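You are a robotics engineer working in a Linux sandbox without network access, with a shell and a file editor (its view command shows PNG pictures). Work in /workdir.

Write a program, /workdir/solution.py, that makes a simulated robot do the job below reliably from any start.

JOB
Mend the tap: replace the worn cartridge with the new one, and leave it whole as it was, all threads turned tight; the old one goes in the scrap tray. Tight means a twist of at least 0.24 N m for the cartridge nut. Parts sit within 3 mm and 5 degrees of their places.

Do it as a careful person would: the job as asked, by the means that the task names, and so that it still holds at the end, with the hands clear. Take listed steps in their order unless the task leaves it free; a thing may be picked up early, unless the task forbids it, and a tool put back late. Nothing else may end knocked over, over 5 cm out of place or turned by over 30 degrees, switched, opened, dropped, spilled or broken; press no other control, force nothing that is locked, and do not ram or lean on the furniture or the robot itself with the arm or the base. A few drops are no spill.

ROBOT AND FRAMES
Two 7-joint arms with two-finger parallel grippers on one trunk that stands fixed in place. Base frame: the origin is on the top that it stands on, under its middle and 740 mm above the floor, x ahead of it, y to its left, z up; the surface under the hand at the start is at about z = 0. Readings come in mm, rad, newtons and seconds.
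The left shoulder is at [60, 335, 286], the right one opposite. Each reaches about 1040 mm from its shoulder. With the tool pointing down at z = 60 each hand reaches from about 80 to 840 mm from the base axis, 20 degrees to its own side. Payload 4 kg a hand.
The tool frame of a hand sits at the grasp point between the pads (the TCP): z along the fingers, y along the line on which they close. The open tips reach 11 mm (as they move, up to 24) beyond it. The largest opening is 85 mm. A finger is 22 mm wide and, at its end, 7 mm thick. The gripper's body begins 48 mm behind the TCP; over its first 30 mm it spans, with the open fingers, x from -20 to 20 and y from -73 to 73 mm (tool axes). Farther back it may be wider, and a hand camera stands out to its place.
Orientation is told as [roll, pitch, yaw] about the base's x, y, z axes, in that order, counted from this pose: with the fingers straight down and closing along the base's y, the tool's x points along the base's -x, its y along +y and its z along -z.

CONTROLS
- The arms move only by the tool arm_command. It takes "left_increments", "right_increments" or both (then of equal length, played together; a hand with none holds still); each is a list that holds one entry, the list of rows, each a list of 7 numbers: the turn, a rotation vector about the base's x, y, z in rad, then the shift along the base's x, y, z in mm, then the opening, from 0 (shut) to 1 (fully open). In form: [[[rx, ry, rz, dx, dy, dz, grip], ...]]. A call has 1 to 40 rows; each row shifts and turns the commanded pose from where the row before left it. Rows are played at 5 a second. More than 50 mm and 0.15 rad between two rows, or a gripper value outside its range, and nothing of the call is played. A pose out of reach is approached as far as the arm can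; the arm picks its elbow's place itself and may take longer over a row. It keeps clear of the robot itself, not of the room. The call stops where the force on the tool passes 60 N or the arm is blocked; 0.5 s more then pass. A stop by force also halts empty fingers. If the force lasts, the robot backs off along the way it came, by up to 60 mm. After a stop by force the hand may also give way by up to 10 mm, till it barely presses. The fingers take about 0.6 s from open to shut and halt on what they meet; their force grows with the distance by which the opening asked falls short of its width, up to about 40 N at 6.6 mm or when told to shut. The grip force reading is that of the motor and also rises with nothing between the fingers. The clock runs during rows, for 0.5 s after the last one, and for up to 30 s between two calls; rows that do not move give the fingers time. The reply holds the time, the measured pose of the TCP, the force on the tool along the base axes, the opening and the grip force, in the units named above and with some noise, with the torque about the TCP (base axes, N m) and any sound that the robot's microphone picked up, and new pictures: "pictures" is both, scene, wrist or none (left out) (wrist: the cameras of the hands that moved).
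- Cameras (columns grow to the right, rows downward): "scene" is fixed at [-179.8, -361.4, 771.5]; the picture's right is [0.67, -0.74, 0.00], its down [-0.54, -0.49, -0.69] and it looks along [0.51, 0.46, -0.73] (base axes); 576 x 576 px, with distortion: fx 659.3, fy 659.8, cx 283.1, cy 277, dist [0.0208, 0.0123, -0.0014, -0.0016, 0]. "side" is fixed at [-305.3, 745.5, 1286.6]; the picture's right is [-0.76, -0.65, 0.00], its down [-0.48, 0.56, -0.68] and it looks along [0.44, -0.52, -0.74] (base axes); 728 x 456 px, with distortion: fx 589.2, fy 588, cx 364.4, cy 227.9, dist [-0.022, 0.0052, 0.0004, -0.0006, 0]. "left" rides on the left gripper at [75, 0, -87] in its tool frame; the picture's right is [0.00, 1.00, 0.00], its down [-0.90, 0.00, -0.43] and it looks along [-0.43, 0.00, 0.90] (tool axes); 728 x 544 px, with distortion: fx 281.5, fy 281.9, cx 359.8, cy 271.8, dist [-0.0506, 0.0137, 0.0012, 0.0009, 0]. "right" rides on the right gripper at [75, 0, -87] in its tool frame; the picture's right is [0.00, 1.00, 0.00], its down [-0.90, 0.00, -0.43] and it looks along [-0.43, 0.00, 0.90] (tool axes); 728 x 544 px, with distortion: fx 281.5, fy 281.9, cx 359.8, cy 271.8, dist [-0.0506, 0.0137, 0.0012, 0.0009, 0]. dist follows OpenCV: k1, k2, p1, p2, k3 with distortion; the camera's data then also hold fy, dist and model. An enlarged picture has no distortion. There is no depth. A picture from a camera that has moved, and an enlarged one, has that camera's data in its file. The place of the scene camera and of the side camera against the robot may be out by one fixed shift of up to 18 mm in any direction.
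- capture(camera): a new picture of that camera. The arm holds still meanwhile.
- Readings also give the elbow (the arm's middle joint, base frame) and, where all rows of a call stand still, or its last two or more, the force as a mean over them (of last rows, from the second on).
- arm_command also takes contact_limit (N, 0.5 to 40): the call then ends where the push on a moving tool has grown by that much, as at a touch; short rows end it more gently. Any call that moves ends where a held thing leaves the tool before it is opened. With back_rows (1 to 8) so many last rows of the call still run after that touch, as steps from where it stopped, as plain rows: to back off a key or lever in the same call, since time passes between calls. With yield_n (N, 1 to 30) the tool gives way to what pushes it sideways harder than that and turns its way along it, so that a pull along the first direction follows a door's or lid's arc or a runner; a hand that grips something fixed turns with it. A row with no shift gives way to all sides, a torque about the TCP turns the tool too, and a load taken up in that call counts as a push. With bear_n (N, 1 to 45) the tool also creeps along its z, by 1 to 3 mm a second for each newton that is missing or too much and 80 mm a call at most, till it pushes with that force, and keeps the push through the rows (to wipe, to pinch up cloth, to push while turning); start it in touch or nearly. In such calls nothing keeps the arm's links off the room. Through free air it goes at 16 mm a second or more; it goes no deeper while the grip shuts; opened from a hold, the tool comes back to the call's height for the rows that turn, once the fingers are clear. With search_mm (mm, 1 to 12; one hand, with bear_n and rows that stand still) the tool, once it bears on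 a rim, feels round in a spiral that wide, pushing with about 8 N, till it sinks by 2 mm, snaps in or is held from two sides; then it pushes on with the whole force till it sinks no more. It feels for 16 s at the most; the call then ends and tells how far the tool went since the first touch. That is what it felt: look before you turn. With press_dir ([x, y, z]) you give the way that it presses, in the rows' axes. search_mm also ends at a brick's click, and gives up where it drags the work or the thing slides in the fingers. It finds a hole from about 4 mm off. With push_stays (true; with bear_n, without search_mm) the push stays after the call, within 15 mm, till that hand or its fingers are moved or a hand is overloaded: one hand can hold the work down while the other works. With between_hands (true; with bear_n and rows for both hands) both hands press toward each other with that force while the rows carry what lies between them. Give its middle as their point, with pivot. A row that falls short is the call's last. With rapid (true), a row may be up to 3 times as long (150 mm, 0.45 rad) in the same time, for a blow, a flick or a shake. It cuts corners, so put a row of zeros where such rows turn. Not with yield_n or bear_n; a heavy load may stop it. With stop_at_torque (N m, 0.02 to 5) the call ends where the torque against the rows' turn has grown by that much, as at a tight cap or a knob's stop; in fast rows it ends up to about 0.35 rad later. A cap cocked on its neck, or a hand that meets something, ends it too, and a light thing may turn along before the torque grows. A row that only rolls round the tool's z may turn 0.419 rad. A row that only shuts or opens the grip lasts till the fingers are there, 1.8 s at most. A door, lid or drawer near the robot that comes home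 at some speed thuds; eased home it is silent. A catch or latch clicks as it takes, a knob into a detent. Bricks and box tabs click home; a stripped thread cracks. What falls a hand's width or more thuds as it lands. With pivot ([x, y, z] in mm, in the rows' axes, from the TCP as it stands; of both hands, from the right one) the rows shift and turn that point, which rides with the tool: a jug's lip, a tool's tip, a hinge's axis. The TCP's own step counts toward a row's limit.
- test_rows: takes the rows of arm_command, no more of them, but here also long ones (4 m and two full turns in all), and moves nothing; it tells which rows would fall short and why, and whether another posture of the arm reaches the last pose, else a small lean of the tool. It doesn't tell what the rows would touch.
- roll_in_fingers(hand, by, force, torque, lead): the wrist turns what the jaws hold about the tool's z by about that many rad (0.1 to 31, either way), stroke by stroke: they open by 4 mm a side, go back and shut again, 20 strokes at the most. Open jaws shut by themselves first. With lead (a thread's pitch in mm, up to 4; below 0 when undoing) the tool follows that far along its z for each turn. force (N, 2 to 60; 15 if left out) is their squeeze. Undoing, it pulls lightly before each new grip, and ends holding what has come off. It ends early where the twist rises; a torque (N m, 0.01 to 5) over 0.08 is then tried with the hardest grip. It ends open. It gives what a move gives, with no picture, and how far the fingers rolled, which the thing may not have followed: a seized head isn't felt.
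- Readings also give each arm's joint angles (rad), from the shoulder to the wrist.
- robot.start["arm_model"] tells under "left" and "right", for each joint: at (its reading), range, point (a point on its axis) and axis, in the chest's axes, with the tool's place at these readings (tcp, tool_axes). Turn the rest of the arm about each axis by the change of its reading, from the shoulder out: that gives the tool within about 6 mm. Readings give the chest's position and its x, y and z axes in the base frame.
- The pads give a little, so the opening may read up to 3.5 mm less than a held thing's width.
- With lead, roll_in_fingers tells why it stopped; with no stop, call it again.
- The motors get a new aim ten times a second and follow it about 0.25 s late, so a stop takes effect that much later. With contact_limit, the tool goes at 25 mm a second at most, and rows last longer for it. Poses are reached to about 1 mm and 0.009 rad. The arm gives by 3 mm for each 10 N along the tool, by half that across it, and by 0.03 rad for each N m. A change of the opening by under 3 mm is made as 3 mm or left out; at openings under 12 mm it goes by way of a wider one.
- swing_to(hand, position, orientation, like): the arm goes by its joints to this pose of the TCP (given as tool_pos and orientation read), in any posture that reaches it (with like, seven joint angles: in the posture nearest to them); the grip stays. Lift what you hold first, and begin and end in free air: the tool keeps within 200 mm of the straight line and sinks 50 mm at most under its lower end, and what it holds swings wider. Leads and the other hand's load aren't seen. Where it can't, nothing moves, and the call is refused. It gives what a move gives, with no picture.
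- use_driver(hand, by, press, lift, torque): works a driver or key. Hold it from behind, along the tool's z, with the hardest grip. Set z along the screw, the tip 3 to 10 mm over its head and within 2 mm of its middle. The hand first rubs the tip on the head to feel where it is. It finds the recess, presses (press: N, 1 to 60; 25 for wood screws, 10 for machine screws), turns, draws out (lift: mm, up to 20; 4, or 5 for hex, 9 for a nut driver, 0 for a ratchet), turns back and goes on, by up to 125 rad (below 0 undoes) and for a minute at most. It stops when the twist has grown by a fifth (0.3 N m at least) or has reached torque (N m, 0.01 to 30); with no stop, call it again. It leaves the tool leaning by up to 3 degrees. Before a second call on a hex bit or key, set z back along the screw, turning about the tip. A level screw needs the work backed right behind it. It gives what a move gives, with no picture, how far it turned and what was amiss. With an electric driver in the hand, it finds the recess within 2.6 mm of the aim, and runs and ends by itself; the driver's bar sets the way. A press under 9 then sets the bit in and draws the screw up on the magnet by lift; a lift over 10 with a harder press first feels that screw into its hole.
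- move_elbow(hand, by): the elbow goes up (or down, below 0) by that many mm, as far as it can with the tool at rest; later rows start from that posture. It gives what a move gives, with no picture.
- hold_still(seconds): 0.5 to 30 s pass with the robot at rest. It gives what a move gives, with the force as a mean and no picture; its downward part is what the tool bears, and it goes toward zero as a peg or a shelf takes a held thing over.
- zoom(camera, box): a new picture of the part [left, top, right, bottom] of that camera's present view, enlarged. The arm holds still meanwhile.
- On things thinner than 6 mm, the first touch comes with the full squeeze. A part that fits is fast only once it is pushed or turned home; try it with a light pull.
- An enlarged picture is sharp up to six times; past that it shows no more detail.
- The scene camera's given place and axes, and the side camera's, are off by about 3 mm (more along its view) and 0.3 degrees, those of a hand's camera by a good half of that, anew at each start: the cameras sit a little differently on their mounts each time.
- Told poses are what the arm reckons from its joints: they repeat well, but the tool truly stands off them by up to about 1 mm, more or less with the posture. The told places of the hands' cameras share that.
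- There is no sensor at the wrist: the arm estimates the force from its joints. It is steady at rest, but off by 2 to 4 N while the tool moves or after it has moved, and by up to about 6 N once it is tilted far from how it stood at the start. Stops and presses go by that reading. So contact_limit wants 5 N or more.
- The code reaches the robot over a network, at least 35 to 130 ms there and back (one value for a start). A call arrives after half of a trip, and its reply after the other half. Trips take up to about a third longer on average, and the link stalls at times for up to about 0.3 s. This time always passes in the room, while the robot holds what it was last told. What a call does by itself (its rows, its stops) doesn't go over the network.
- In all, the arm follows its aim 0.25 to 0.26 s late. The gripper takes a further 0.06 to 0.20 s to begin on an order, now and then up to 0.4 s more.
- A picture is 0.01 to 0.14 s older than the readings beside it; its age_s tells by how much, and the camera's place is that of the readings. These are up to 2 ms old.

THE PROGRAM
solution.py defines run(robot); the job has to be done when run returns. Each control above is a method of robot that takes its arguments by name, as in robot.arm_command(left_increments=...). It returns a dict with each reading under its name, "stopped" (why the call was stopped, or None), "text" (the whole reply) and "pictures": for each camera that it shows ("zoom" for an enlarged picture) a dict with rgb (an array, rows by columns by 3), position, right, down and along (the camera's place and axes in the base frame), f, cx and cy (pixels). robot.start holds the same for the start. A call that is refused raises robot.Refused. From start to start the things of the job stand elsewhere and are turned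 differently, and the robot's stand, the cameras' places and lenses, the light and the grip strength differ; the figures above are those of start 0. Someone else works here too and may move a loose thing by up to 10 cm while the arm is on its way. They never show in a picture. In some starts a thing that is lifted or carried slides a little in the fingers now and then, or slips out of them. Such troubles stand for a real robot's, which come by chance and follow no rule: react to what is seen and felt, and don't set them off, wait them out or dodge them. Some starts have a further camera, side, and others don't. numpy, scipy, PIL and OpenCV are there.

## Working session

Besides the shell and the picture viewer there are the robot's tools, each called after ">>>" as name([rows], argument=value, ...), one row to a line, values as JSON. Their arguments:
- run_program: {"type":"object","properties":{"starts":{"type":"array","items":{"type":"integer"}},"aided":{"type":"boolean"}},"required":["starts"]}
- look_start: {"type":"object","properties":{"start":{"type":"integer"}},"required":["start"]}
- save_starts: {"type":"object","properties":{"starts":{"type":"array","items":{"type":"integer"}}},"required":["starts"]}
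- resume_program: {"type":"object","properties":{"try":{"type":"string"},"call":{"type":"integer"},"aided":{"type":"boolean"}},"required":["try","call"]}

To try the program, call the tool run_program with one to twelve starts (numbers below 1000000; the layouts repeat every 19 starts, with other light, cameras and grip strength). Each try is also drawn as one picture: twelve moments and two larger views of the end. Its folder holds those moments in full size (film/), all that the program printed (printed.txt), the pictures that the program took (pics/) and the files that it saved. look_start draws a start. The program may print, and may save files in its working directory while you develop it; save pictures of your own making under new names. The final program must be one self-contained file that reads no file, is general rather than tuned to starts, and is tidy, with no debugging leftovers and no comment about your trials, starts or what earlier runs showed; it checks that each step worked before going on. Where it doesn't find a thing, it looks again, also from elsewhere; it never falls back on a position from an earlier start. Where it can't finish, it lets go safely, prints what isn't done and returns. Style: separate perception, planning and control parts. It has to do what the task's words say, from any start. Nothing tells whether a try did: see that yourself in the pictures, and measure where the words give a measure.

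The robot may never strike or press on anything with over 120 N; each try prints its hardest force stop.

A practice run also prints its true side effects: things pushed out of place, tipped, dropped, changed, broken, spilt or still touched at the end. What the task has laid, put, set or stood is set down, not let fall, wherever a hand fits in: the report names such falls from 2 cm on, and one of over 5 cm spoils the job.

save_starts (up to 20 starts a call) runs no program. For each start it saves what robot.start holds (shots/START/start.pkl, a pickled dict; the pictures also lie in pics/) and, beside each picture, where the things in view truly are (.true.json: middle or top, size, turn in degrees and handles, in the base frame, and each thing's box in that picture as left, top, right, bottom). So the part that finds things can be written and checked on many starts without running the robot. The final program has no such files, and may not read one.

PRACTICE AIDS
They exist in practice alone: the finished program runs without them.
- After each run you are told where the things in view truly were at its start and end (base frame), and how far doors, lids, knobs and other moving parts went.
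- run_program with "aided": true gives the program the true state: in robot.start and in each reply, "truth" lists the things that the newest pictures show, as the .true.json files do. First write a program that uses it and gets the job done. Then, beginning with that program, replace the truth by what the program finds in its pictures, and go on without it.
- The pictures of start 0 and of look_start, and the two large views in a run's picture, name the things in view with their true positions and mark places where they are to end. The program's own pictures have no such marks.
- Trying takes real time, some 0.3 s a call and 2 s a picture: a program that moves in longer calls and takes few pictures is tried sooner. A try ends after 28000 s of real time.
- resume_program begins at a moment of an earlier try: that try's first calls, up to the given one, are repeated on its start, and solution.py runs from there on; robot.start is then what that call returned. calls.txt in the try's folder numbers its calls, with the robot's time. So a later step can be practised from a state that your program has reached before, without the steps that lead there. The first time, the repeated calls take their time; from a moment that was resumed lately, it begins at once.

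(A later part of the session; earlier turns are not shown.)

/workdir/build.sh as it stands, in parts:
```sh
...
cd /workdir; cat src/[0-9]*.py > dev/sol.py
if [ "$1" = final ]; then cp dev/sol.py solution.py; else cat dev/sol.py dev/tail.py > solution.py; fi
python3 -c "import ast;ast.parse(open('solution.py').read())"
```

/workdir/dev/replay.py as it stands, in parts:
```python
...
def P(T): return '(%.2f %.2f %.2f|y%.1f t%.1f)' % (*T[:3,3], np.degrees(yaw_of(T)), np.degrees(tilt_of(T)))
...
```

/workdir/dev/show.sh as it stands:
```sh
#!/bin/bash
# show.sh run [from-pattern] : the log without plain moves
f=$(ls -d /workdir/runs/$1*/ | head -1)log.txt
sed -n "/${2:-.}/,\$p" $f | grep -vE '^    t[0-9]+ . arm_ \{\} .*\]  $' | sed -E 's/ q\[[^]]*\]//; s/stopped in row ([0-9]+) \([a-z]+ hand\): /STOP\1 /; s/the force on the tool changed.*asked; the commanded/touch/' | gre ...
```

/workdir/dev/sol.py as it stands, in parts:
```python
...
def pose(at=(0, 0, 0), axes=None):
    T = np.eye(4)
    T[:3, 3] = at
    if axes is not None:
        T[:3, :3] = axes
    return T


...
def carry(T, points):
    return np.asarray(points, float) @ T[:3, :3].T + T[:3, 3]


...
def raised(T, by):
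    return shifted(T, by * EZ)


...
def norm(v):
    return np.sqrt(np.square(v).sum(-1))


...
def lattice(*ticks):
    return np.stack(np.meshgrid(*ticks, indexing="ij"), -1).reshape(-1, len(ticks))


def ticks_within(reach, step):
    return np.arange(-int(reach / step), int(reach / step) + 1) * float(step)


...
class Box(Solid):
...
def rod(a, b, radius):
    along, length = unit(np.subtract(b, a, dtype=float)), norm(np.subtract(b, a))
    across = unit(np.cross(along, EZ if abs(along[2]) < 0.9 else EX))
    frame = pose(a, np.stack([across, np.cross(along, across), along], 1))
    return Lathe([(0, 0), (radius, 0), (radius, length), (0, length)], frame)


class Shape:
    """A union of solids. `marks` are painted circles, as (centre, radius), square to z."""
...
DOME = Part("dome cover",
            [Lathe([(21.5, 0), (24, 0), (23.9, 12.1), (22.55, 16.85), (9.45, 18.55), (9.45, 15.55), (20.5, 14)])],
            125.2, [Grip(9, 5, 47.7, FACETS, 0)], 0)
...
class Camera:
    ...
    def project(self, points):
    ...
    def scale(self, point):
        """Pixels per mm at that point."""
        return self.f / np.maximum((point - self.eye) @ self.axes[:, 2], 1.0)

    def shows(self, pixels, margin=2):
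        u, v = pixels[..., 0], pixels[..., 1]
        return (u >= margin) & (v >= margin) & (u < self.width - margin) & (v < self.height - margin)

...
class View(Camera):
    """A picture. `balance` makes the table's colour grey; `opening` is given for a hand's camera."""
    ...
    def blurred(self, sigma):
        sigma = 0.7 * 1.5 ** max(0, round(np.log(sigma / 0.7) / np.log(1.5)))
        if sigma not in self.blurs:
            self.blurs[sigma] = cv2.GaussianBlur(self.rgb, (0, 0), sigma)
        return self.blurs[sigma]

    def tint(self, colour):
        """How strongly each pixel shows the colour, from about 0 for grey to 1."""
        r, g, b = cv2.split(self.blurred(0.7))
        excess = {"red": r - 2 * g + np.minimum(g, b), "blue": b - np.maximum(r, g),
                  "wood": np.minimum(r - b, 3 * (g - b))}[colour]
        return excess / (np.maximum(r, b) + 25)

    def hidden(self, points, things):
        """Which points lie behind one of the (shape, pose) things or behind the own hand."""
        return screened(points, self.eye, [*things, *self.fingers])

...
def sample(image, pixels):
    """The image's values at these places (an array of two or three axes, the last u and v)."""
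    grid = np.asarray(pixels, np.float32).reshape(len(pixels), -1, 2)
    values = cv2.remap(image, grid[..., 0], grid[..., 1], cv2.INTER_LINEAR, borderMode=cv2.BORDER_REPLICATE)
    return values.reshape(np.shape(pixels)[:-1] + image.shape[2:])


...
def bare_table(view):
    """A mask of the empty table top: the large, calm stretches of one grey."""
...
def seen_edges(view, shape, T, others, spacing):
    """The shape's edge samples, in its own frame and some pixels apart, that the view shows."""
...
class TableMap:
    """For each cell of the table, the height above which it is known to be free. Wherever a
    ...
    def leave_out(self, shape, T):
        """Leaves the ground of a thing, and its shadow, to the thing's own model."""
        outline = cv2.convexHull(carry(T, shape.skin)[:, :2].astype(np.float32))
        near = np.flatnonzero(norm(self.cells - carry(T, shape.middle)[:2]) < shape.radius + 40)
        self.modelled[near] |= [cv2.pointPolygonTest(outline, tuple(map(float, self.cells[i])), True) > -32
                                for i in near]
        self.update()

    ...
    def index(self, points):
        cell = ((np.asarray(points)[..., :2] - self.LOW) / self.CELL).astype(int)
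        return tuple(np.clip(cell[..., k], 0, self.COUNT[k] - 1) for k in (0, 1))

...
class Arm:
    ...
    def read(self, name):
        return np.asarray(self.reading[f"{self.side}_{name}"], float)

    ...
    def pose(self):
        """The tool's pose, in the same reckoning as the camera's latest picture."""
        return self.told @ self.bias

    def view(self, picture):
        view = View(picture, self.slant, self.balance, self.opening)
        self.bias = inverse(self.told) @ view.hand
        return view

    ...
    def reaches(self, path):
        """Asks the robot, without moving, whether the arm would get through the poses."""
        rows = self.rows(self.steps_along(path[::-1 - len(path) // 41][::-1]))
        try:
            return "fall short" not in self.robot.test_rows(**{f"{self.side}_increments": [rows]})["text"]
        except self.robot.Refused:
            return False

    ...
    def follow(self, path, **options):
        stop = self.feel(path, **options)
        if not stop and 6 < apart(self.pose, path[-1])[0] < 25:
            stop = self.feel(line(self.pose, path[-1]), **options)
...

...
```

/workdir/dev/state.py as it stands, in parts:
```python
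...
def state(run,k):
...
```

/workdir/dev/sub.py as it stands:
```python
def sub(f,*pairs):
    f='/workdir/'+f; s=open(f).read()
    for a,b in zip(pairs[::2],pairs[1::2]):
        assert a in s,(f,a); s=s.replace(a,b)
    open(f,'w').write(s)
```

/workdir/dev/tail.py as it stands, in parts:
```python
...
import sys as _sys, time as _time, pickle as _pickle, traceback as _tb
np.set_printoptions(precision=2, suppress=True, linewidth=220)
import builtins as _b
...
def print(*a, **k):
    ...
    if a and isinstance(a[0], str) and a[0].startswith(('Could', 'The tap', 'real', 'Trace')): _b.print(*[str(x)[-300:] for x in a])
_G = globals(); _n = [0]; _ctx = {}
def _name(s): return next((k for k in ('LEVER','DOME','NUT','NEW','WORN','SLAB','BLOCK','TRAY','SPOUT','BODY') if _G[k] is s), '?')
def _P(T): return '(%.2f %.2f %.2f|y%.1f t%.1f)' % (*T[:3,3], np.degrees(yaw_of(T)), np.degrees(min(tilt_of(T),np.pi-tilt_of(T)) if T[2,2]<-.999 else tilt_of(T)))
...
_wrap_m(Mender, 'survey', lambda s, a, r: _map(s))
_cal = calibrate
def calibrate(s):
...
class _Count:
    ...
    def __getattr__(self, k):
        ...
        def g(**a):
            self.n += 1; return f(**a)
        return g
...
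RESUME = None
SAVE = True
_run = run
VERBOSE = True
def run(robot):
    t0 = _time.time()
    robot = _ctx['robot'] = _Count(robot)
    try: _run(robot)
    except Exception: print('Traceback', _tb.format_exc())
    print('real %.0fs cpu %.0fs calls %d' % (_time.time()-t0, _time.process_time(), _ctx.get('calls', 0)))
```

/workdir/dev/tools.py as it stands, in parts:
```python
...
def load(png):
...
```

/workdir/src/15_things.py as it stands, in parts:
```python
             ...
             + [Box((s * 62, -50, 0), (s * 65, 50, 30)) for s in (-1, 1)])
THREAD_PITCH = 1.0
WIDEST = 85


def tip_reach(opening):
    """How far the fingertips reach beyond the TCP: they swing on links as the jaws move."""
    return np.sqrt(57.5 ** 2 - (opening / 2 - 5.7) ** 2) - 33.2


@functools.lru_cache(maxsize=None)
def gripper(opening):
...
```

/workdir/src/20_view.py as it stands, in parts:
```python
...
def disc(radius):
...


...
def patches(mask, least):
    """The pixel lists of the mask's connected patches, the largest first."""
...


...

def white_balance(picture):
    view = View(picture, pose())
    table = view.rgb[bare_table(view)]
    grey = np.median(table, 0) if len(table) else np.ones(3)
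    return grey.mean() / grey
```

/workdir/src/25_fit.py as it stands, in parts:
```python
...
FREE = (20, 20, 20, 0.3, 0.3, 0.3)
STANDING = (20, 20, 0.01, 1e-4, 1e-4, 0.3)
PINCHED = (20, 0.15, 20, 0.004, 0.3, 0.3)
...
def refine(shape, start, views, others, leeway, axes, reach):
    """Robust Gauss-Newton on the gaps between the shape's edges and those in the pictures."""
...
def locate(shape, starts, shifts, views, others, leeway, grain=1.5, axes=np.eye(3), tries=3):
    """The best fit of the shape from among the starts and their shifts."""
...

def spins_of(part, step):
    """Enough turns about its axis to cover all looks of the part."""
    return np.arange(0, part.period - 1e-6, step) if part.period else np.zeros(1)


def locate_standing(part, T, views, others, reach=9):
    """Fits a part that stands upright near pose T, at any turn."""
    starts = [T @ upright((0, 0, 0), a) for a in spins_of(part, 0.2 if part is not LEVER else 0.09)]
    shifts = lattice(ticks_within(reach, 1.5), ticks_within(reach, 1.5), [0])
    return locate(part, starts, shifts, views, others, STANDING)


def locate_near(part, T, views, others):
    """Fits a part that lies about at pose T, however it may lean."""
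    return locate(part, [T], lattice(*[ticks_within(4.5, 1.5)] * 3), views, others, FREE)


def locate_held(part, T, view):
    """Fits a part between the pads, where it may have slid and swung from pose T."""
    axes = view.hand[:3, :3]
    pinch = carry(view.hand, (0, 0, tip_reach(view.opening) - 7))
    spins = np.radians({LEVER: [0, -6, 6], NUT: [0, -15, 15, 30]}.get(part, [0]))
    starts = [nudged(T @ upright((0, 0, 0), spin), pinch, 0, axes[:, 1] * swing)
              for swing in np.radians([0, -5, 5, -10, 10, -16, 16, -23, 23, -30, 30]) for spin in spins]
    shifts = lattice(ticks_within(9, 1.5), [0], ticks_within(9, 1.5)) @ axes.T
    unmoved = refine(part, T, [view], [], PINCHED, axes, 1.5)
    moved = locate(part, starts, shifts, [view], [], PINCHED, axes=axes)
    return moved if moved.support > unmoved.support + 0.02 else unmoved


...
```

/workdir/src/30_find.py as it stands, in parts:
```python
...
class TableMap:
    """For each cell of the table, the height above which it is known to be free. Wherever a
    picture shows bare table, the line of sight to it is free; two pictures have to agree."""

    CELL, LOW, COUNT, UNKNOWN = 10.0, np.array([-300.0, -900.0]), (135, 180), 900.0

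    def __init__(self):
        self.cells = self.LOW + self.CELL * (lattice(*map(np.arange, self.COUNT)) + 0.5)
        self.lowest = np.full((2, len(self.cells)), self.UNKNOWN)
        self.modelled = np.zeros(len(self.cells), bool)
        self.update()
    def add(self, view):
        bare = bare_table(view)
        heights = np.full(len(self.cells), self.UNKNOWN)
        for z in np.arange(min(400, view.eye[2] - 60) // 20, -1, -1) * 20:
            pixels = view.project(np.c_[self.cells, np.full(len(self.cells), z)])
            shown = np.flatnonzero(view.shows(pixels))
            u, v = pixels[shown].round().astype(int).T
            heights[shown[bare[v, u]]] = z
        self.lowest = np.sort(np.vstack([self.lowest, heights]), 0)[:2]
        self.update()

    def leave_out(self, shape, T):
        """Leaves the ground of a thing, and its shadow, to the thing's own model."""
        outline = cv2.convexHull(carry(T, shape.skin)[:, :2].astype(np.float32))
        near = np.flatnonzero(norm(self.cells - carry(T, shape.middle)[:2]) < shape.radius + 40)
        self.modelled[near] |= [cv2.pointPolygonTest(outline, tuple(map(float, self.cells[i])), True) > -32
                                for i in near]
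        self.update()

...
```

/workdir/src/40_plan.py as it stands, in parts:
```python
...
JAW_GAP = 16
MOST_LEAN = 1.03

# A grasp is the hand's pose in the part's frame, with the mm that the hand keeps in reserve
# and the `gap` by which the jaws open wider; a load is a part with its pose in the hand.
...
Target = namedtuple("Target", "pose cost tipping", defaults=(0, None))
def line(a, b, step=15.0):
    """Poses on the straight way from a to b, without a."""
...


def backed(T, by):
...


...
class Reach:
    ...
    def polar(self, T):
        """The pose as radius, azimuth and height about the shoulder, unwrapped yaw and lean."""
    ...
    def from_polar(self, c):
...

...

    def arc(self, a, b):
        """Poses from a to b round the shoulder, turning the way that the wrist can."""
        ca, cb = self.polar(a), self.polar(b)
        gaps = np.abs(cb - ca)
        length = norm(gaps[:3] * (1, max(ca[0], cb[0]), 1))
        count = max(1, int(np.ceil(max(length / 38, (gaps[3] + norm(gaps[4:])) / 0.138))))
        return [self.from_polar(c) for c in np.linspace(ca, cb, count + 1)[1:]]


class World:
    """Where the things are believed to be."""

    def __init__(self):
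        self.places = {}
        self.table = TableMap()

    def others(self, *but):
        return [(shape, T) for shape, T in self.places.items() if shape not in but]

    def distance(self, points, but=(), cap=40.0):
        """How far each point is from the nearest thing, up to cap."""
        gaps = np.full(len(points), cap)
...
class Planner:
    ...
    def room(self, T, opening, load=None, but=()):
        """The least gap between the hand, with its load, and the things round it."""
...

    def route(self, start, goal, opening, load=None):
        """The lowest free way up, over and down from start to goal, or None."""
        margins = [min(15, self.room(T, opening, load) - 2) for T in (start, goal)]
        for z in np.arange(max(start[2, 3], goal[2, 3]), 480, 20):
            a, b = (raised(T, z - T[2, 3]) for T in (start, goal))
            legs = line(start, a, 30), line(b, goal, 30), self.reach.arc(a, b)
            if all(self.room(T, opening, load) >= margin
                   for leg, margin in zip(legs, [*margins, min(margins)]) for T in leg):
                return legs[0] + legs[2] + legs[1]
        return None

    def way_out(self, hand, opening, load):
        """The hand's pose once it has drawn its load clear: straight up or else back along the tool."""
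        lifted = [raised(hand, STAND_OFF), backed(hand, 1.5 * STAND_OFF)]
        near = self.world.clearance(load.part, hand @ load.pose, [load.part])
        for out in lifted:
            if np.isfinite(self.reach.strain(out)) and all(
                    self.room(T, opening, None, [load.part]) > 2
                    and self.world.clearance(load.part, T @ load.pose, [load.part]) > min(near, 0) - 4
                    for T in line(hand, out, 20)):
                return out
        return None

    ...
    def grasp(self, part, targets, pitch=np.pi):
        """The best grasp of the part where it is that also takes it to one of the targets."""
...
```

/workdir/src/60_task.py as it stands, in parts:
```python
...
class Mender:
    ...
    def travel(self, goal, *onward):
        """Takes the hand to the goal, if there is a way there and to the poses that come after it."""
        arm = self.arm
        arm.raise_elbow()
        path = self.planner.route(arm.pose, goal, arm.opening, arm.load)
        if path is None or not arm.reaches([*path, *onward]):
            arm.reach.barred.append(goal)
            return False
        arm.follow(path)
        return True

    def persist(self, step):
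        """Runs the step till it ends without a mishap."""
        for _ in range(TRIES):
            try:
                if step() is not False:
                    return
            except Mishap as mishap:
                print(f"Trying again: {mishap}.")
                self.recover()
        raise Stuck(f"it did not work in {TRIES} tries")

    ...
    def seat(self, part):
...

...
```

```bash
cd /workdir; cat > /tmp/trunk.py <<'E'
import sys; sys.path.insert(0,'/workdir/dev')
from replay import *
ims=[]
for s in range(19):
    st=pickle.load(open('/workdir/shots/%d/start.pkl'%s,'rb'))
    for cam,p in st['pictures'].items():
        v=View(p,pose()); c=np.array([0,0,70.]); px=v.project(c)
        if v.shows(px,40) and v.scale(c)>0.55: ims.append((v.scale(c),s,cam,v))
ims.sort(key=lambda r:-r[0]); print([(round(a,2),s,c,v.eye.round()) for a,s,c,v in ims])
print(st['arm_model']['left']['point'], st['chest position'])
E
python3 /tmp/trunk.py
```

```text
[(np.float64(0.92), 5, 'scene', array([-547., -211.,  743.])), (np.float64(0.92), 1, 'scene', array([-463., -162.,  833.])), (np.float64(0.89), 8, 'scene', array([-405.,  270.,  813.])), (np.float64(0.86), 0, 'scene', array([-180., -361.,  772.])), (np.float64(0.83), 7, 'scene', array([-332., -292.,  896.])), (np.float64(0.83), 10, 'scene', array([-332., -244.,  707.])), (np.float64(0.81), 6, 'scene', array([-342., -224.,  974.])), (np.float64(0.78), 9, 'scene', array([-556., -443.,  823.])), (np.float64(0.7), 4, 'scene', array([-453., -350.,  887.])), (np.float64(0.7), 2, 'scene', array([-618., -482.,  934.])), (np.float64(0.65), 15, 'scene', array([-563., -568., 1010.])), (np.float64(0.64), 13, 'scene', array([-570., -418., 1123.])), (np.float64(0.62), 16, 'scene', array([-408., -469., 1209.])), (np.float64(0.57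), 11, 'scene', array([-389., -427., 1343.]))]
[[60.0, 330.0, -128.3], [63.9, 333.7, 0.0], [139.5, 262.3, 183.1], [205.1, 183.2, 366.7], [312.4, 13.0, 421.5], [369.5, -71.9, 449.0], [369.3, -72.0, 281.6]] [-0.1, -0.1, 285.9]
```

```bash
cd /workdir; cat > /tmp/trunk2.py <<'E'
import sys; sys.path.insert(0,'/workdir/dev')
from replay import *
FIX=eval(open('/tmp/fix.txt').read())
ims=[]
def add(v,c=(0,0,110),r=190):
    im=np.ascontiguousarray(np.clip(v.rgb*1.25,0,255).astype(np.uint8)); px=v.project(np.array(c,float)); h=r*v.scale(np.array(c,float)); k=420/(2*h)
    M=np.array([[k,0,210-k*px[0]],[0,k,210-k*px[1]]]); im=cv2.warpAffine(im,M,(420,420),flags=cv2.INTER_CUBIC)
    e=seen_edges(v,FIX,pose(),[],5)
    for u,w in (v.project(e[:,:3])-px)*k+210: cv2.circle(im,(int(u),int(w)),1,(0,255,0),-1)
    ims.append(im)
for s,cam in ((5,'scene'),(8,'scene'),(0,'scene'),(10,'scene'),(0,'side')):
    add(View(pickle.load(open('/workdir/shots/%d/start.pkl'%s,'rb'))['pictures'][cam],pose()))
from state import state
for run in ('028_start11','028_start27','028_start31','028_start14'):
    m=state(run,0); c=np.array([0,0,70.])
    vs=[v for v in m.panorama if v.shows(v.project(c),30) and not v.hidden(c[None],[])[0]]
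    if vs: add(vs[0],r=150)
while len(ims)%4: ims.append(ims[0]*0)
cv2.imwrite('/workdir/m.png',np.vstack([np.hstack(ims[i:i+4]) for i in range(0,len(ims),4)])[...,::-1])
E
echo "Shape([rod((0,0,0),(0,0,75),48), Box((-100,-32,75),(75,32,95)), rod((0,0,95),(-200,0,800),18)])" > /tmp/fix.txt; python3 /tmp/trunk2.py
```

```text
(no output)
```

View /workdir/m.png

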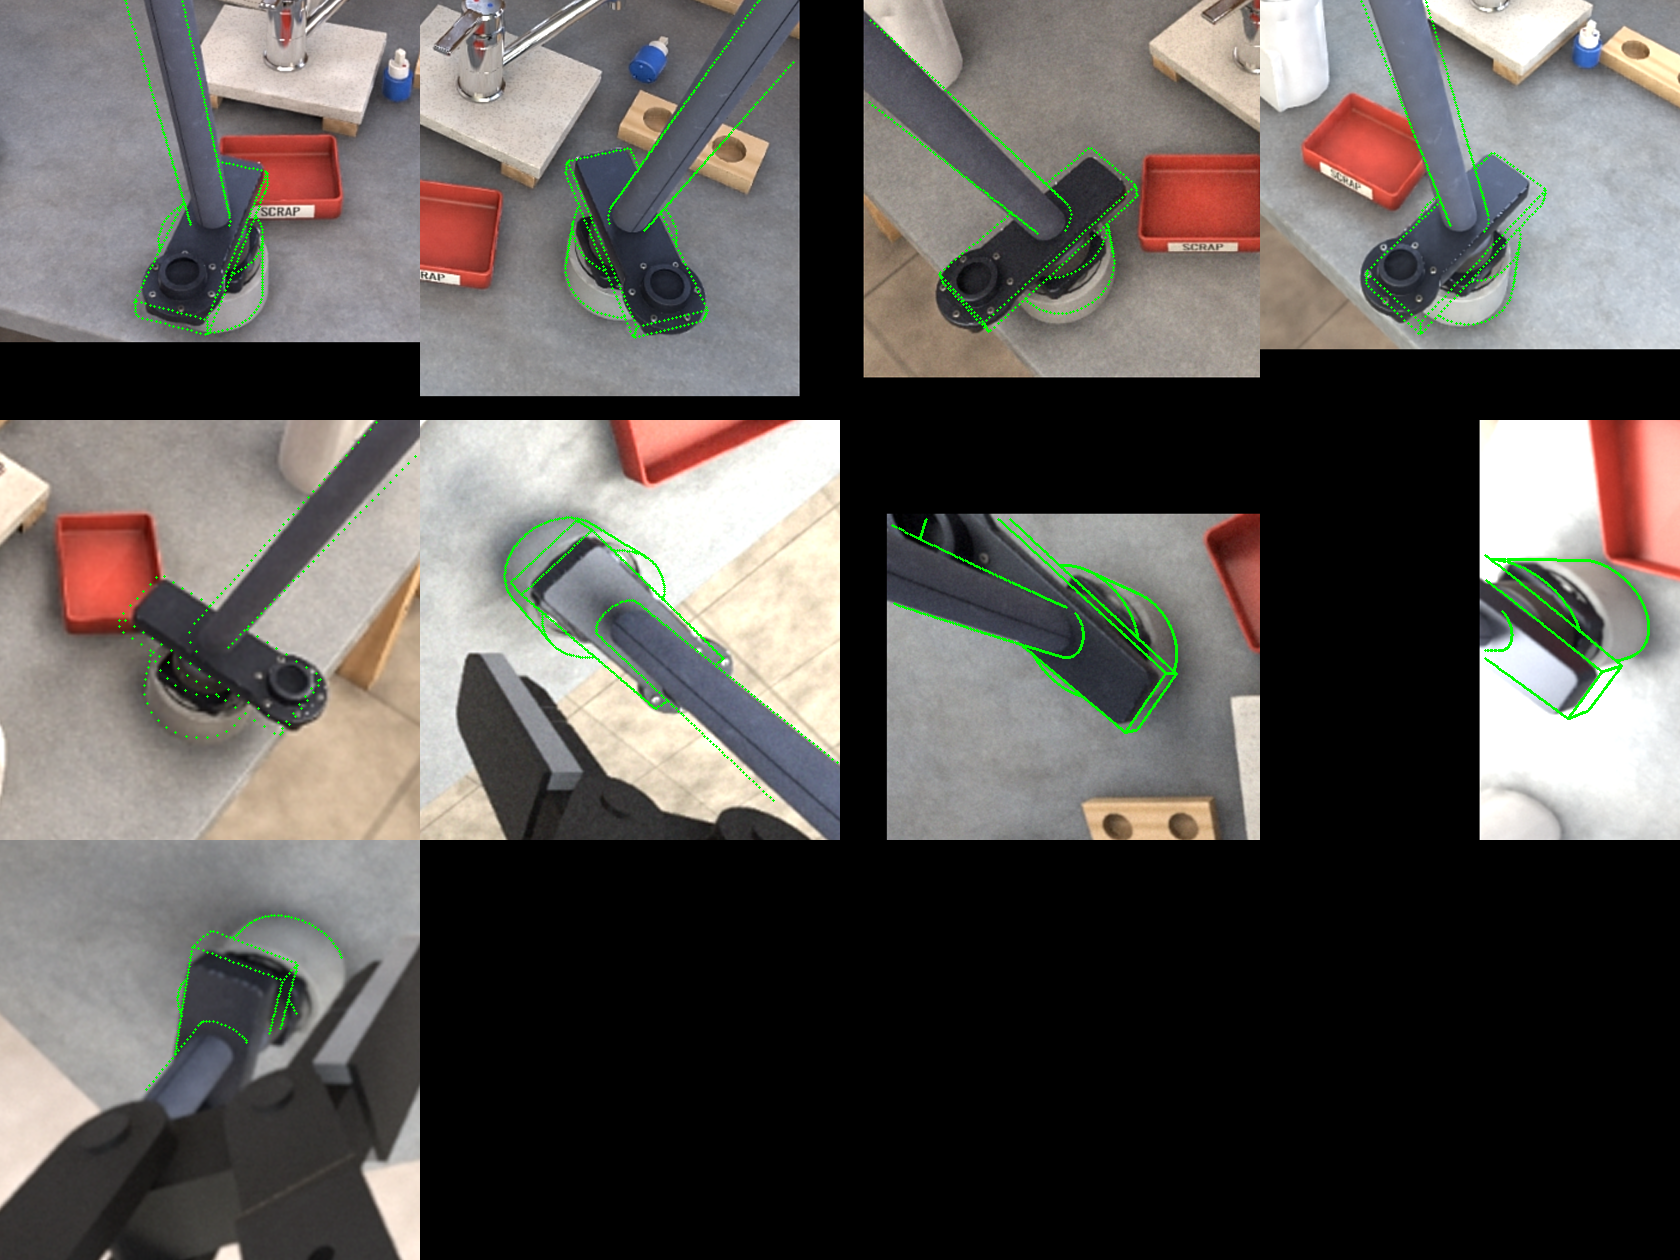

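```bash
cd /workdir; cat > /tmp/pine.py <<'E'
import sys; sys.path.insert(0,'/workdir/dev')
from state import *
ims=[]
for run in ('028_start11','028_start27','028_start14','028_start23','028_start15','028_start21','028_start10','025_start7'):
    m=state(run,0); c=carry(m.tap,(320,-150,20))
    vs=sorted([v for v in m.panorama+[a.first_view for a in m.arms.values()] if not v.hidden(c[None],[])[0]],key=lambda v:norm(v.project(c)-(364,200)))
    v=vs[0]; bare=bare_table(v); b=v.blurred(1.5); lit=np.median(b[bare])
    def at(p):
        px=v.project(carry(m.tap,np.array(p,float)))
        ok=v.shows(px)&~v.hidden(carry(m.tap,np.array(p,float)),[])
        if not ok.any(): return None
        return np.percentile(sample(v.tint('wood'),px[ok]),[10,90]).round(2),np.percentile(sample(b[...,0]/lit,px[ok]),[10,90]).round(2)
    print(run,round(lit),'plank',at(lattice(np.arange(290,360,10),np.arange(-350,-100,10),[20])),'wall',at(lattice([450],np.arange(-400,-100,10),np.arange(10,200,10))),'leaf',at(lattice([260],np.arange(0,150,10),[60,70])))
    pine=(v.tint('wood')>0.25)&(b[...,0]>1.05*lit)
    im=np.clip(v.rgb,0,255).astype(np.uint8); im[pine]=im[pine]//2+np.uint8([0,120,0]); im[bare]=im[bare]//2+np.uint8([0,0,100])
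    ims.append(cv2.resize(im,(440,330),interpolation=cv2.INTER_AREA))
cv2.imwrite('/workdir/m.png',np.vstack([np.hstack(ims[i:i+4]) for i in range(0,len(ims),4)])[...,::-1])
E
python3 /tmp/pine.py | sed 's/array//g'
```

```text
028_start11 154 plank (([0.32, 0.38]), ([1.16, 1.44])) wall (([0.04, 0.37]), ([0.58, 0.86])) leaf (([0.03, 0.06]), ([1.18, 1.64]))
028_start27 108 plank (([0.23, 0.38]), ([0.82, 1.41])) wall (([0.01, 0.36]), ([0.51, 0.96])) leaf (([0.1 , 0.18]), ([1.11, 1.72]))
028_start14 125 plank (([0.32, 0.38]), ([1.17, 1.34])) wall (([0.02, 0.36]), ([0.51, 1.15])) leaf (([0.08, 0.11]), ([1.13, 1.32]))
028_start23 115 plank (([0.32, 0.38]), ([1.15, 1.4 ])) wall (([0.02, 0.36]), ([0.53, 0.81])) leaf (([0.1 , 0.17]), ([1.12, 1.7 ]))
028_start15 147 plank (([0.32, 0.38]), ([1.31, 1.46])) wall (([0.03, 0.37]), ([0.61, 0.95])) leaf (([0.08, 0.12]), ([1.03, 1.64]))
028_start21 145 plank (([0.31, 0.37]), ([1.29, 1.49])) wall (([0.04, 0.38]), ([0.61, 0.89])) leaf (([0.03, 0.17]), ([1.14, 1.59]))
028_start10 158 plank (([0.35, 0.39]), ([1.13, 1.26])) wall (([0.02, 0.39]), ([0.48, 0.9 ])) leaf (([0.09, 0.1 ]), ([1.11, 1.49]))
025_start7 131 plank (([0.32, 0.37]), ([1.28, 1.45])) wall (([0.08, 0.37]), ([0.58, 0.88])) leaf (([0.05, 0.09]), ([0.83, 1.6 ]))
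```

View /workdir/m.png

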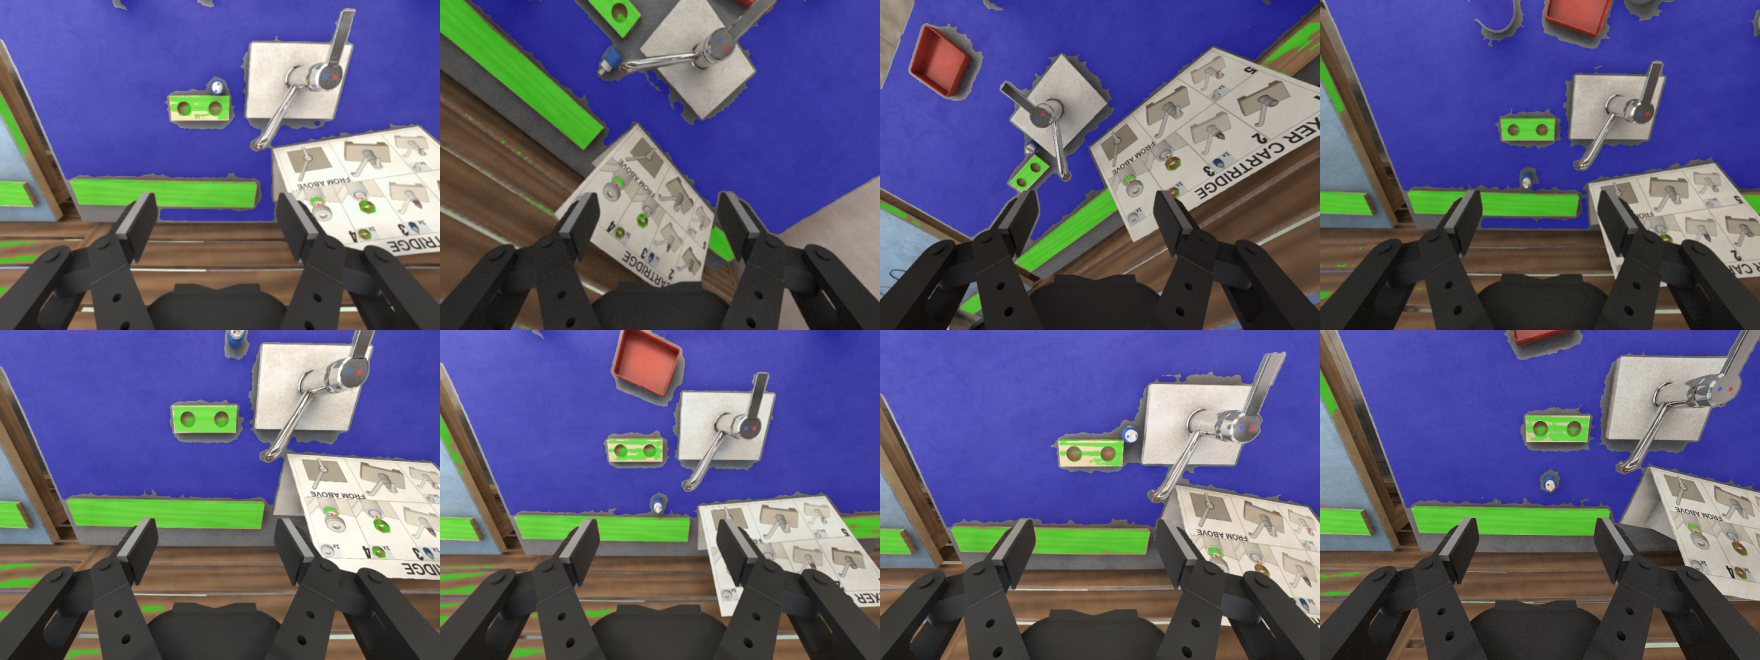

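```bash
cd /workdir; cp -r src dev/src_028; cat > /tmp/e1.py <<'E'
import sys; sys.path.insert(0,'/workdir/dev')
from sub import sub
sub('src/15_things.py','''THREAD_PITCH = 1.0
WIDEST = 85
''','''THREAD_PITCH = 1.0
THREAD_TURNS = 3
BOARD_HEIGHT = 20

# The robot's own fixed parts, in the base frame, and its hands.
TRUNK = Shape([rod((0, 0, 0), (0, 0, 75), 48), Box((-112, -36, 72), (72, 36, 100)),
               rod((0, 0, 95), (-130, 0, 560), 22)])
ARM_FOOT = Shape([rod((0, 0, 0), (0, 0, 345), 55)])
WIDEST = 85
''')
sub('src/20_view.py','''def white_balance(''','''def ground_heights(view):
    """For each pixel the height of what it shows, where that is the bare table or a board of
    pale wood lying on it; endless elsewhere."""
    bare, red = bare_table(view), view.blurred(1.5)[..., 0]
    boards = np.zeros(bare.shape, np.uint8)
    if bare.any():
        beside = cv2.dilate(bare.astype(np.uint8), disc(12))
        for u, v in (patch.T for patch in patches((view.tint("wood") > 0.22) & (red > np.median(red[bare])), 1500)):
            boards[v, u] = beside[v, u].mean() > 0.05
    boards = cv2.morphologyEx(boards | bare, cv2.MORPH_CLOSE, disc(10)) & cv2.dilate(boards, disc(20))
    return np.where(bare, 0, np.where(boards, BOARD_HEIGHT, np.inf))


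def white_balance(''')
sub('src/30_find.py','''        bare = bare_table(view)
        heights = np.full''','''        ground = ground_heights(view)
        heights = np.full''','shown[bare[v, u]]','shown[ground[v, u] <= z]',
'''    picture shows bare table, the line of sight to it is free; two pictures have to agree."""''','''    picture shows the ground, the line of sight to it is free; two pictures have to agree."""''',
'''        outline = cv2.convexHull(carry(T, shape.skin)[:, :2].astype(np.float32))
        near = np.flatnonzero(norm(self.cells - carry(T, shape.middle)[:2]) < shape.radius + 40)
''','''        outline = cv2.convexHull(carry(T, shape.skin)[:, :2].astype(np.float32))
        near = np.flatnonzero(norm(self.cells - carry(T, shape.middle)[:2]) < shape.radius + 32)
''')
E
grep -n "ARM_FOOT\|TRUNK" src/*.py | head; dev/show.sh 028_start18 "step 5 done" 170 | sed -n 1,60p | cut -c1-150
```

```text
== step 5 done (put in the new cartridge) call 199 t=282
  grasp ('NUT', ('w34 p0 c0.0', '(412.76 -503.47 29.37|y150.2 t0.0)')) [0.2s]
  #22 standing NUT (412.75 -503.70 0.00|y-29.8 t0.0) s=0.72  [0.2s]
    t293 r arm_ {'contact_limit': 9} (412.75 -503.79 29.04|y150.2 t0.4) w50.3 F[-0.5 -1.6 -0.1]  
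  #23 held NUT (412.62 -503.74 61.66|y-29.7 t0.4) s=0.68 moved [ 0.09  0.04 -1.15] [ 0.02 -0.4  -0.15] [0.3s]
  #24 held NUT (354.55 -184.12 147.60|y45.0 t0.0) s=0.76 moved [-0.08  0.01  0.08] [ 0.01 -0.08 -0.03] [0.3s]
    t310 r arm_ {'contact_limit': 6} (354.63 -183.73 154.37|y-135.1 t0.0) w33.9 F[-0.4 -1.4  1.1] STOP13 touch 
  lower_to 4.20 (354.40 -183.94 126.20|y45.0 t0.0) [5.0s]
  #25 near NUT (354.79 -183.46 127.26|y45.1 t0.1) s=0.87  [0.2s]
  grasp ('NUT', ('w34 p0 c0.0', '(354.01 -184.12 155.57|y-134.9 t0.0)')) [0.4s]
  #26 standing NUT (354.60 -183.70 126.20|y45.1 t0.0) s=0.84  [0.2s]
    t319 r arm_ {'contact_limit': 9} (354.47 -184.23 155.92|y-134.6 t0.1) w49.9 F[ 0.2 -0.4  0. ]  
    t328 r move {'by': 300} (353.94 -182.76 155.21|y-15.1 t0.3) w49.9 F[-0.1 -1.1  0. ]  ['right hand out of reach, approached as far as the arm can: 
    t337 r arm_ {'stop_at_torque': 0.5} (353.39 -183.21 154.51|y105.3 t0.4) w33.9 F[-1.5  4.3  0.7]  
    t352 r arm_ {'stop_at_torque': 0.5} (353.59 -184.71 154.12|y105.7 t0.2) w33.9 F[ 0.  -0.4 -0.1]  
    t369 r arm_ {'stop_at_torque': 0.5} (353.69 -184.31 153.81|y105.9 t0.0) w33.9 F[ 0.3 -0.5  0. ]  
    t384 r arm_ {'stop_at_torque': 0.5} (353.49 -184.21 154.11|y106.1 t0.2) w33.9 F[1.1 2.3 0. ]  
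    t397 r arm_ {'stop_at_torque': 0.5} (353.53 -184.28 153.91|y-157.9 t0.3) w33.9 F[-0.6  0.4  0.4] STOP18 the torque grew by the amount asked; the c
    t405 r arm_ {'stop_at_torque': 0.5} (354.90 -184.43 153.82|y-39.5 t0.2) w33.9 F[-0.6 -1.3 -0.4] STOP3 the torque grew by the amount asked; the com
  #27 standing NUT (352.65 -182.62 126.20|y80.7 t0.0) s=0.72  [0.4s]
  #28 near NUT (353.26 -183.10 124.16|y20.6 t0.4) s=0.85  [0.1s]
  grasp ('NUT', ('w34 p0 c0.0', '(353.31 -183.31 153.53|y140.6 t0.4)')) [1.5s]
  #29 near NUT (355.17 -184.67 124.43|y20.7 t0.7) s=0.81  [0.1s]
    t418 r arm_ {'contact_limit': 9} (354.67 -184.38 154.31|y140.6 t0.7) w49.9 F[-0.6 -1.4  0.6]  
    t434 r arm_ {'contact_limit': 9} (353.73 -183.72 154.31|y-39.5 t0.0) w33.9 F[-0.3 -0.1  0.6] STOP4 touch  
    t452 r arm_ {'contact_limit': 9} (354.22 -184.22 155.01|y-39.1 t0.3) w33.9 F[-1.5 -5.3  0.3] STOP4 touch  
    t470 r arm_ {'contact_limit': 9} (353.32 -183.52 156.11|y-39.5 t0.1) w33.9 F[-0.6 -1.3 -0.1] STOP4 touch  
    t488 r arm_ {'contact_limit': 9} (353.52 -183.62 157.31|y-39.4 t0.2) w33.9 F[-2.1 -0.8  0.2] STOP3 touch  
    t506 r arm_ {'contact_limit': 9} (353.52 -182.91 165.80|y-39.6 t0.6) w33.9 F[-0.2 -1.3  0.8]  
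    t508 r arm_ {} (353.33 -183.21 224.91|y-39.6 t0.5) w0.0 F[-0.5 -0.5  0. ] STOP10 the held thing left the tool; the commanded pose is now the measu
Trying again: the cartridge nut has slipped out of the fingers.
  #30 anyhow NUT (353.95 -184.14 131.42|y-170.7 t20.3) s=0.69  [1.1s]
  grasp ('NUT', ('w34 p0 c0.0', '(344.14 -186.98 158.96|y-170.7 t159.7)')) [0.3s]
  #31 near NUT (354.72 -184.28 134.48|y-170.4 t21.4) s=0.87  [0.1s]
    t540 r arm_ {'contact_limit': 9} (344.77 -188.13 160.52|y-170.5 t158.3) w50.3 F[-0.8  0.  -0.7]  
  #32 held NUT (354.44 -184.91 193.01|y-170.7 t20.8) s=0.68 moved [-0.74  0.    0.4 ] [-0.09 -0.5   0.31] [0.3s]
  #33 held NUT (414.16 -504.38 12.31|y150.1 t0.2) s=0.68 moved [ 0.07  0.02 -0.14] [-0.09  0.16 -0.14] [0.3s]
    t555 r arm_ {'contact_limit': 6} (415.68 -504.94 31.86|y150.2 t0.3) w33.9 F[-0.4 -0.8  0.7] STOP8 touch  
  lower_to 2.22 (414.59 -504.53 2.22|y150.0 t0.0) [3.5s]
  #34 standing NUT (413.99 -503.78 0.00|y-149.6 t0.0) s=0.73  [0.2s]
  grasp ('NUT', ('w34 p0 c0.0', '(413.99 -503.78 29.37|y-149.6 t0.0)')) [0.5s]
  #35 standing NUT (414.22 -503.89 0.00|y150.4 t0.0) s=0.70  [0.2s]
    t566 r arm_ {'contact_limit': 9} (414.28 -503.75 29.58|y-149.7 t0.0) w49.9 F[ 0.1 -1.   1.1]  
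  #36 held NUT (413.75 -504.08 61.10|y150.7 t0.6) s=0.73 moved [ 0.43  0.03 -1.29] [ 0.   -0.68 -0.29] [0.3s]
    t572 r move {'by': 300} (413.63 -504.00 89.29|y-149.3 t0.0) w33.9 F[ 0.3  0.3 -1.3]  ['right hand out of reach, approached as far as the arm can: 
  #37 held NUT (354.15 -183.97 147.31|y44.9 t0.2) s=0.72 moved [ 0.04  0.   -0.04] [0.   0.1  0.07] [0.3s]
    t583 r arm_ {'contact_limit': 6} (353.58 -184.42 154.94|y105.5 t0.4) w33.9 F[-0.5 -0.5  1.8] STOP13 touch 
  lower_to 4.70 (353.69 -184.93 126.70|y45.4 t0.0) [6.0s]
  #38 near NUT (354.30 -184.89 127.08|y45.7 t0.2) s=0.86  [0.1s]
  grasp ('NUT', ('w34 p0 c0.0', '(354.01 -184.12 156.07|y-134.9 t0.0)')) [0.2s]
  #39 standing NUT (354.72 -183.59 126.70|y45.6 t0.0) s=0.84  [0.2s]
    t596 r arm_ {'contact_limit': 9} (355.22 -184.12 156.08|y-134.3 t0.0) w49.9 F[ 0.9 -0.6  0.6]  
    t612 r arm_ {'stop_at_torque': 0.5} (353.70 -184.68 155.88|y105.3 t0.4) w33.9 F[ 4.2 -2.7  0.3]  
    t628 r arm_ {'stop_at_torque': 0.5} (353.41 -183.78 155.98|y105.5 t0.0) w33.9 F[-0.6 -2.1  0.4]  
    t644 r arm_ {'stop_at_torque': 0.5} (353.30 -183.98 154.78|y105.5 t0.2) w33.9 F[-1.5  0.4  1. ]  
    t661 r arm_ {'stop_at_torque': 0.5} (353.41 -183.68 153.78|y105.2 t0.0) w33.9 F[-2.9  0.7  0.6]  
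    t674 r arm_ {'stop_at_torque': 0.5} (353.62 -184.48 153.98|y-154.4 t0.3) w33.9 F[-2.3  0.7  1.7] STOP17 the torque grew by the amount asked; the c
    t681 r arm_ {'stop_at_torque': 0.5} (354.68 -184.35 154.18|y-35.7 t0.1) w33.9 F[ 0.7  0.9 -0.3] STOP2 the torque grew by the amount asked; the com
  #40 standing NUT (352.35 -182.94 126.70|y84.4 t0.0) s=0.68  [0.2s]
  #41 near NUT (353.16 -183.29 124.25|y24.4 t0.5) s=0.84  [0.1s]
```

```bash
cd /workdir; sed -i 's/^ARM_FOOT = .*/ARM_FEET = [Shape([rod((60, y, 0), (60, y, 345), 55)]) for y in (330, -330)]/' /tmp/e1.py; python3 /tmp/e1.py; cat > /tmp/e2.py <<'E'
import sys; sys.path.insert(0,'/workdir/dev')
from sub import sub
s=open('/workdir/src/40_plan.py').read()
a=s.index('    def route(self'); b=s.index('    def way_out(')
sub('src/40_plan.py', s[a:b], '''    def routes(self, start, goal, opening, load=None):
        """Free ways up, over and down from start to goal: the direct one first, then detours."""
        margins = [min(15, self.room(T, opening, load) - 2) for T in (start, goal)]

        def free(path, margin):
            return all(self.room(T, opening, load) >= margin for T in path[::2] + path[1::2])

        levels, a, b = [], start, goal
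        for z in np.arange(max(start[2, 3], goal[2, 3]), 480, 25):
            rises = [line(T, raised(T, z - T[2, 3]), 30) for T in (a, b)]
            if not all(map(free, rises, margins)):
                break
            a, b = (rise[-1] for rise in rises)
            levels.append((a, b))
        for detour in DETOURS:
            for a, b in levels:
                over = self.reach.detour(a, b, *detour)
                if free(over, min(margins)):
                    yield line(start, a, 30) + over + line(b, goal, 30)
                    break

''',
'''    def arc(self, a, b):
        """Poses from a to b round the shoulder, turning the way that the wrist can."""
        ca, cb = self.polar(a), self.polar(b)
        gaps = np.abs(cb - ca)
        length = norm(gaps[:3] * (1, max(ca[0], cb[0]), 1))
        count = max(1, int(np.ceil(max(length / 38, (gaps[3] + norm(gaps[4:])) / 0.138))))
        return [self.from_polar(c) for c in np.linspace(ca, cb, count + 1)[1:]]
''','''    def arc(self, a, b):
        """Poses from a to b round the shoulder, turning the way that the wrist can."""
        return self.sweep(self.polar(a), self.polar(b))

    def sweep(self, ca, cb):
        gaps = np.abs(cb - ca)
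        length = norm(gaps[:3] * (1, max(ca[0], cb[0]), 1))
        count = max(1, int(np.ceil(max(length / 38, (gaps[3] + norm(gaps[4:])) / 0.138))))
        return [self.from_polar(c) for c in np.linspace(ca, cb, count + 1)[1:]]

    def detour(self, a, b, turned, outward):
        """The arc bent outward in its middle, where that share of the hand's turn is done."""
        ca, cb = self.polar(a), self.polar(b)
        if (turned, outward) == DETOURS[0]:
            return self.sweep(ca, cb)
        via = (ca + cb) / 2
        via[0] += outward
        via[3:] = ca[3:] + turned * (cb[3:] - ca[3:])
        via[3] += (0.5 - turned) * (cb[1] - ca[1])
        return self.sweep(ca, via) + self.sweep(via, cb)
''',
'''MOST_LEAN = 1.03
''','''MOST_LEAN = 1.03
DETOURS = [(turned, outward) for outward in (0, -80, 80, -160) for turned in (0.5, 0, 1)]
''',
'''        self.places = {}
        self.table = TableMap()''','''        self.places = {shape: pose() for shape in (TRUNK, *ARM_FEET)}
        self.table = TableMap()''')
sub('src/25_fit.py','''    return locate(part, starts, shifts, views, others, STANDING)
''','''    return better(refine(part, T, views, others, STANDING, np.eye(3), 1.5),
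                  locate(part, starts, shifts, views, others, STANDING))
''','''    return locate(part, [T], lattice(*[ticks_within(4.5, 1.5)] * 3), views, others, FREE)
''','''    return better(refine(part, T, views, others, FREE, np.eye(3), 1.5),
                  locate(part, [T], lattice(*[ticks_within(4.5, 1.5)] * 3), views, others, FREE))
''','''    unmoved = refine(part, T, [view], [], PINCHED, axes, 1.5)
    moved = locate(part, starts, shifts, [view], [], PINCHED, axes=axes)
    return moved if moved.support > unmoved.support + 0.02 else unmoved
''','''    return better(refine(part, T, [view], [], PINCHED, axes, 1.5),
                  locate(part, starts, shifts, [view], [], PINCHED, axes=axes))
''','''def spins_of(''','''def better(unmoved, moved):
    return moved if moved.support > unmoved.support + 0.02 else unmoved


def spins_of(''')
sub('src/60_task.py','''        path = self.planner.route(arm.pose, goal, arm.opening, arm.load)
        if path is None or not arm.reaches([*path, *onward]):
            arm.reach.barred.append(goal)
            return False
        arm.follow(path)
        return True
''','''        for path in itertools.islice(self.planner.routes(arm.pose, goal, arm.opening, arm.load), 4):
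            if arm.reaches([*path, *onward]):
                arm.follow(path)
                return True
        arm.reach.barred.append(goal)
        return False
''','''        """Runs the step till it ends without a mishap."""
''','''        """Runs the step till it ends without a mishap."""
        self.arm.reach.barred.clear()
''')
sub('dev/tail.py',"'TRAY','SPOUT','BODY') if _G[k] is s), '?')","'TRAY','SPOUT','BODY','TRUNK','FOOT0','FOOT1') if _G[k] is s), '?')",
"_G = globals();","FOOT0, FOOT1 = ARM_FEET\n_G = globals();",
"            self.n += 1; return f(**a)","""            self.n += 1; r = f(**a)
            if r.get('t', 0) > self.start.get('t', 0) + CAP: raise KeyboardInterrupt('time cap')
            return r""",
"except Exception: print(","except (Exception, KeyboardInterrupt): print(",
"SAVE = True","SAVE = True\nCAP = 1300",
"_cal = calibrate","""_travel = Mender.travel
def _tr(self, goal, *onward):
    t0 = _time.time(); r = _travel(self, goal, *onward)
    if not r: print('  travel failed', _P(self.arm.pose), '->', _P(goal), 'routes', len(list(itertools.islice(self.planner.routes(self.arm.pose, goal, self.arm.opening, self.arm.load), 4))), _ctx.get('test', '')[:200], '[%.1fs]' % (_time.time()-t0))
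    return r
Mender.travel = _tr
_cal = calibrate""",
"            if r.get('t', 0) >","            if k == 'test_rows': _ctx['test'] = r['text']\n            if r.get('t', 0) >")
sub('dev/replay.py',"np.set_printoptions","sol.FOOT0,sol.FOOT1=ARM_FEET\nnp.set_printoptions")
E
python3 /tmp/e2.py; ./build.sh; cat >> dev/state.py <<'E'
def remap(m):
    """rebuilds the map of an old state with the present code"""
    old=m.world.table; t=TableMap()
    for v in m.panorama+[a.first_view for a in m.arms.values()]: t.add(v)
    t.lowest=np.minimum(t.lowest,old.lowest); t.modelled=old.modelled; m.world.table=t
    for s in (TRUNK,*ARM_FEET): m.world.places[s]=pose(); t.leave_out(s,pose())
    m.arm.reach.barred=[]; return m
def mapim(m):
    h=m.world.table.ceiling; im=cv2.applyColorMap(np.clip(h/400*255,0,255).astype(np.uint8),cv2.COLORMAP_JET); im=cv2.resize(im,None,fx=3,fy=3,interpolation=0)
    for sh,T in m.world.others():
        for p in carry(T,sh.skin): cv2.circle(im,(int((p[1]+900)*.3),int((p[0]+300)*.3)),0,(255,255,255))
    return im[::-1,::-1]
E
cat > /tmp/t1.py <<'E'
import sys; sys.path.insert(0,'/workdir/dev')
from state import *
ims=[]
for run in ('028_start14','028_start11','028_start27','028_start15','028_start31','028_start23'):
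    m=remap(state(run,0)); ims.append(mapim(m))
cv2.imwrite('/workdir/m.png',np.vstack([np.hstack(ims[i:i+3]) for i in range(0,len(ims),3)]))
m=remap(state('028_start14',6)); pl=m.planner; T=m.world.places[DOME]
g=pl.grasp(DOME,[Target(m.seat(DOME))],0.3); t0=time.time()
print(P(m.arm.pose),P(T@g.pose),[(len(p),round(max(S[2,3] for S in p))) for p in pl.routes(m.arm.pose,backed(T@g.pose,60),50)],time.time()-t0)
E
python3 /tmp/t1.py
```

```text
(352.65 -184.50 211.28|y-38.6 t179.7) (612.99 -164.03 25.36|y127.5 t180.0) [(34, 211), (32, 211), (32, 211), (36, 211), (32, 211), (32, 211), (38, 211)] 1.0808379650115967
```

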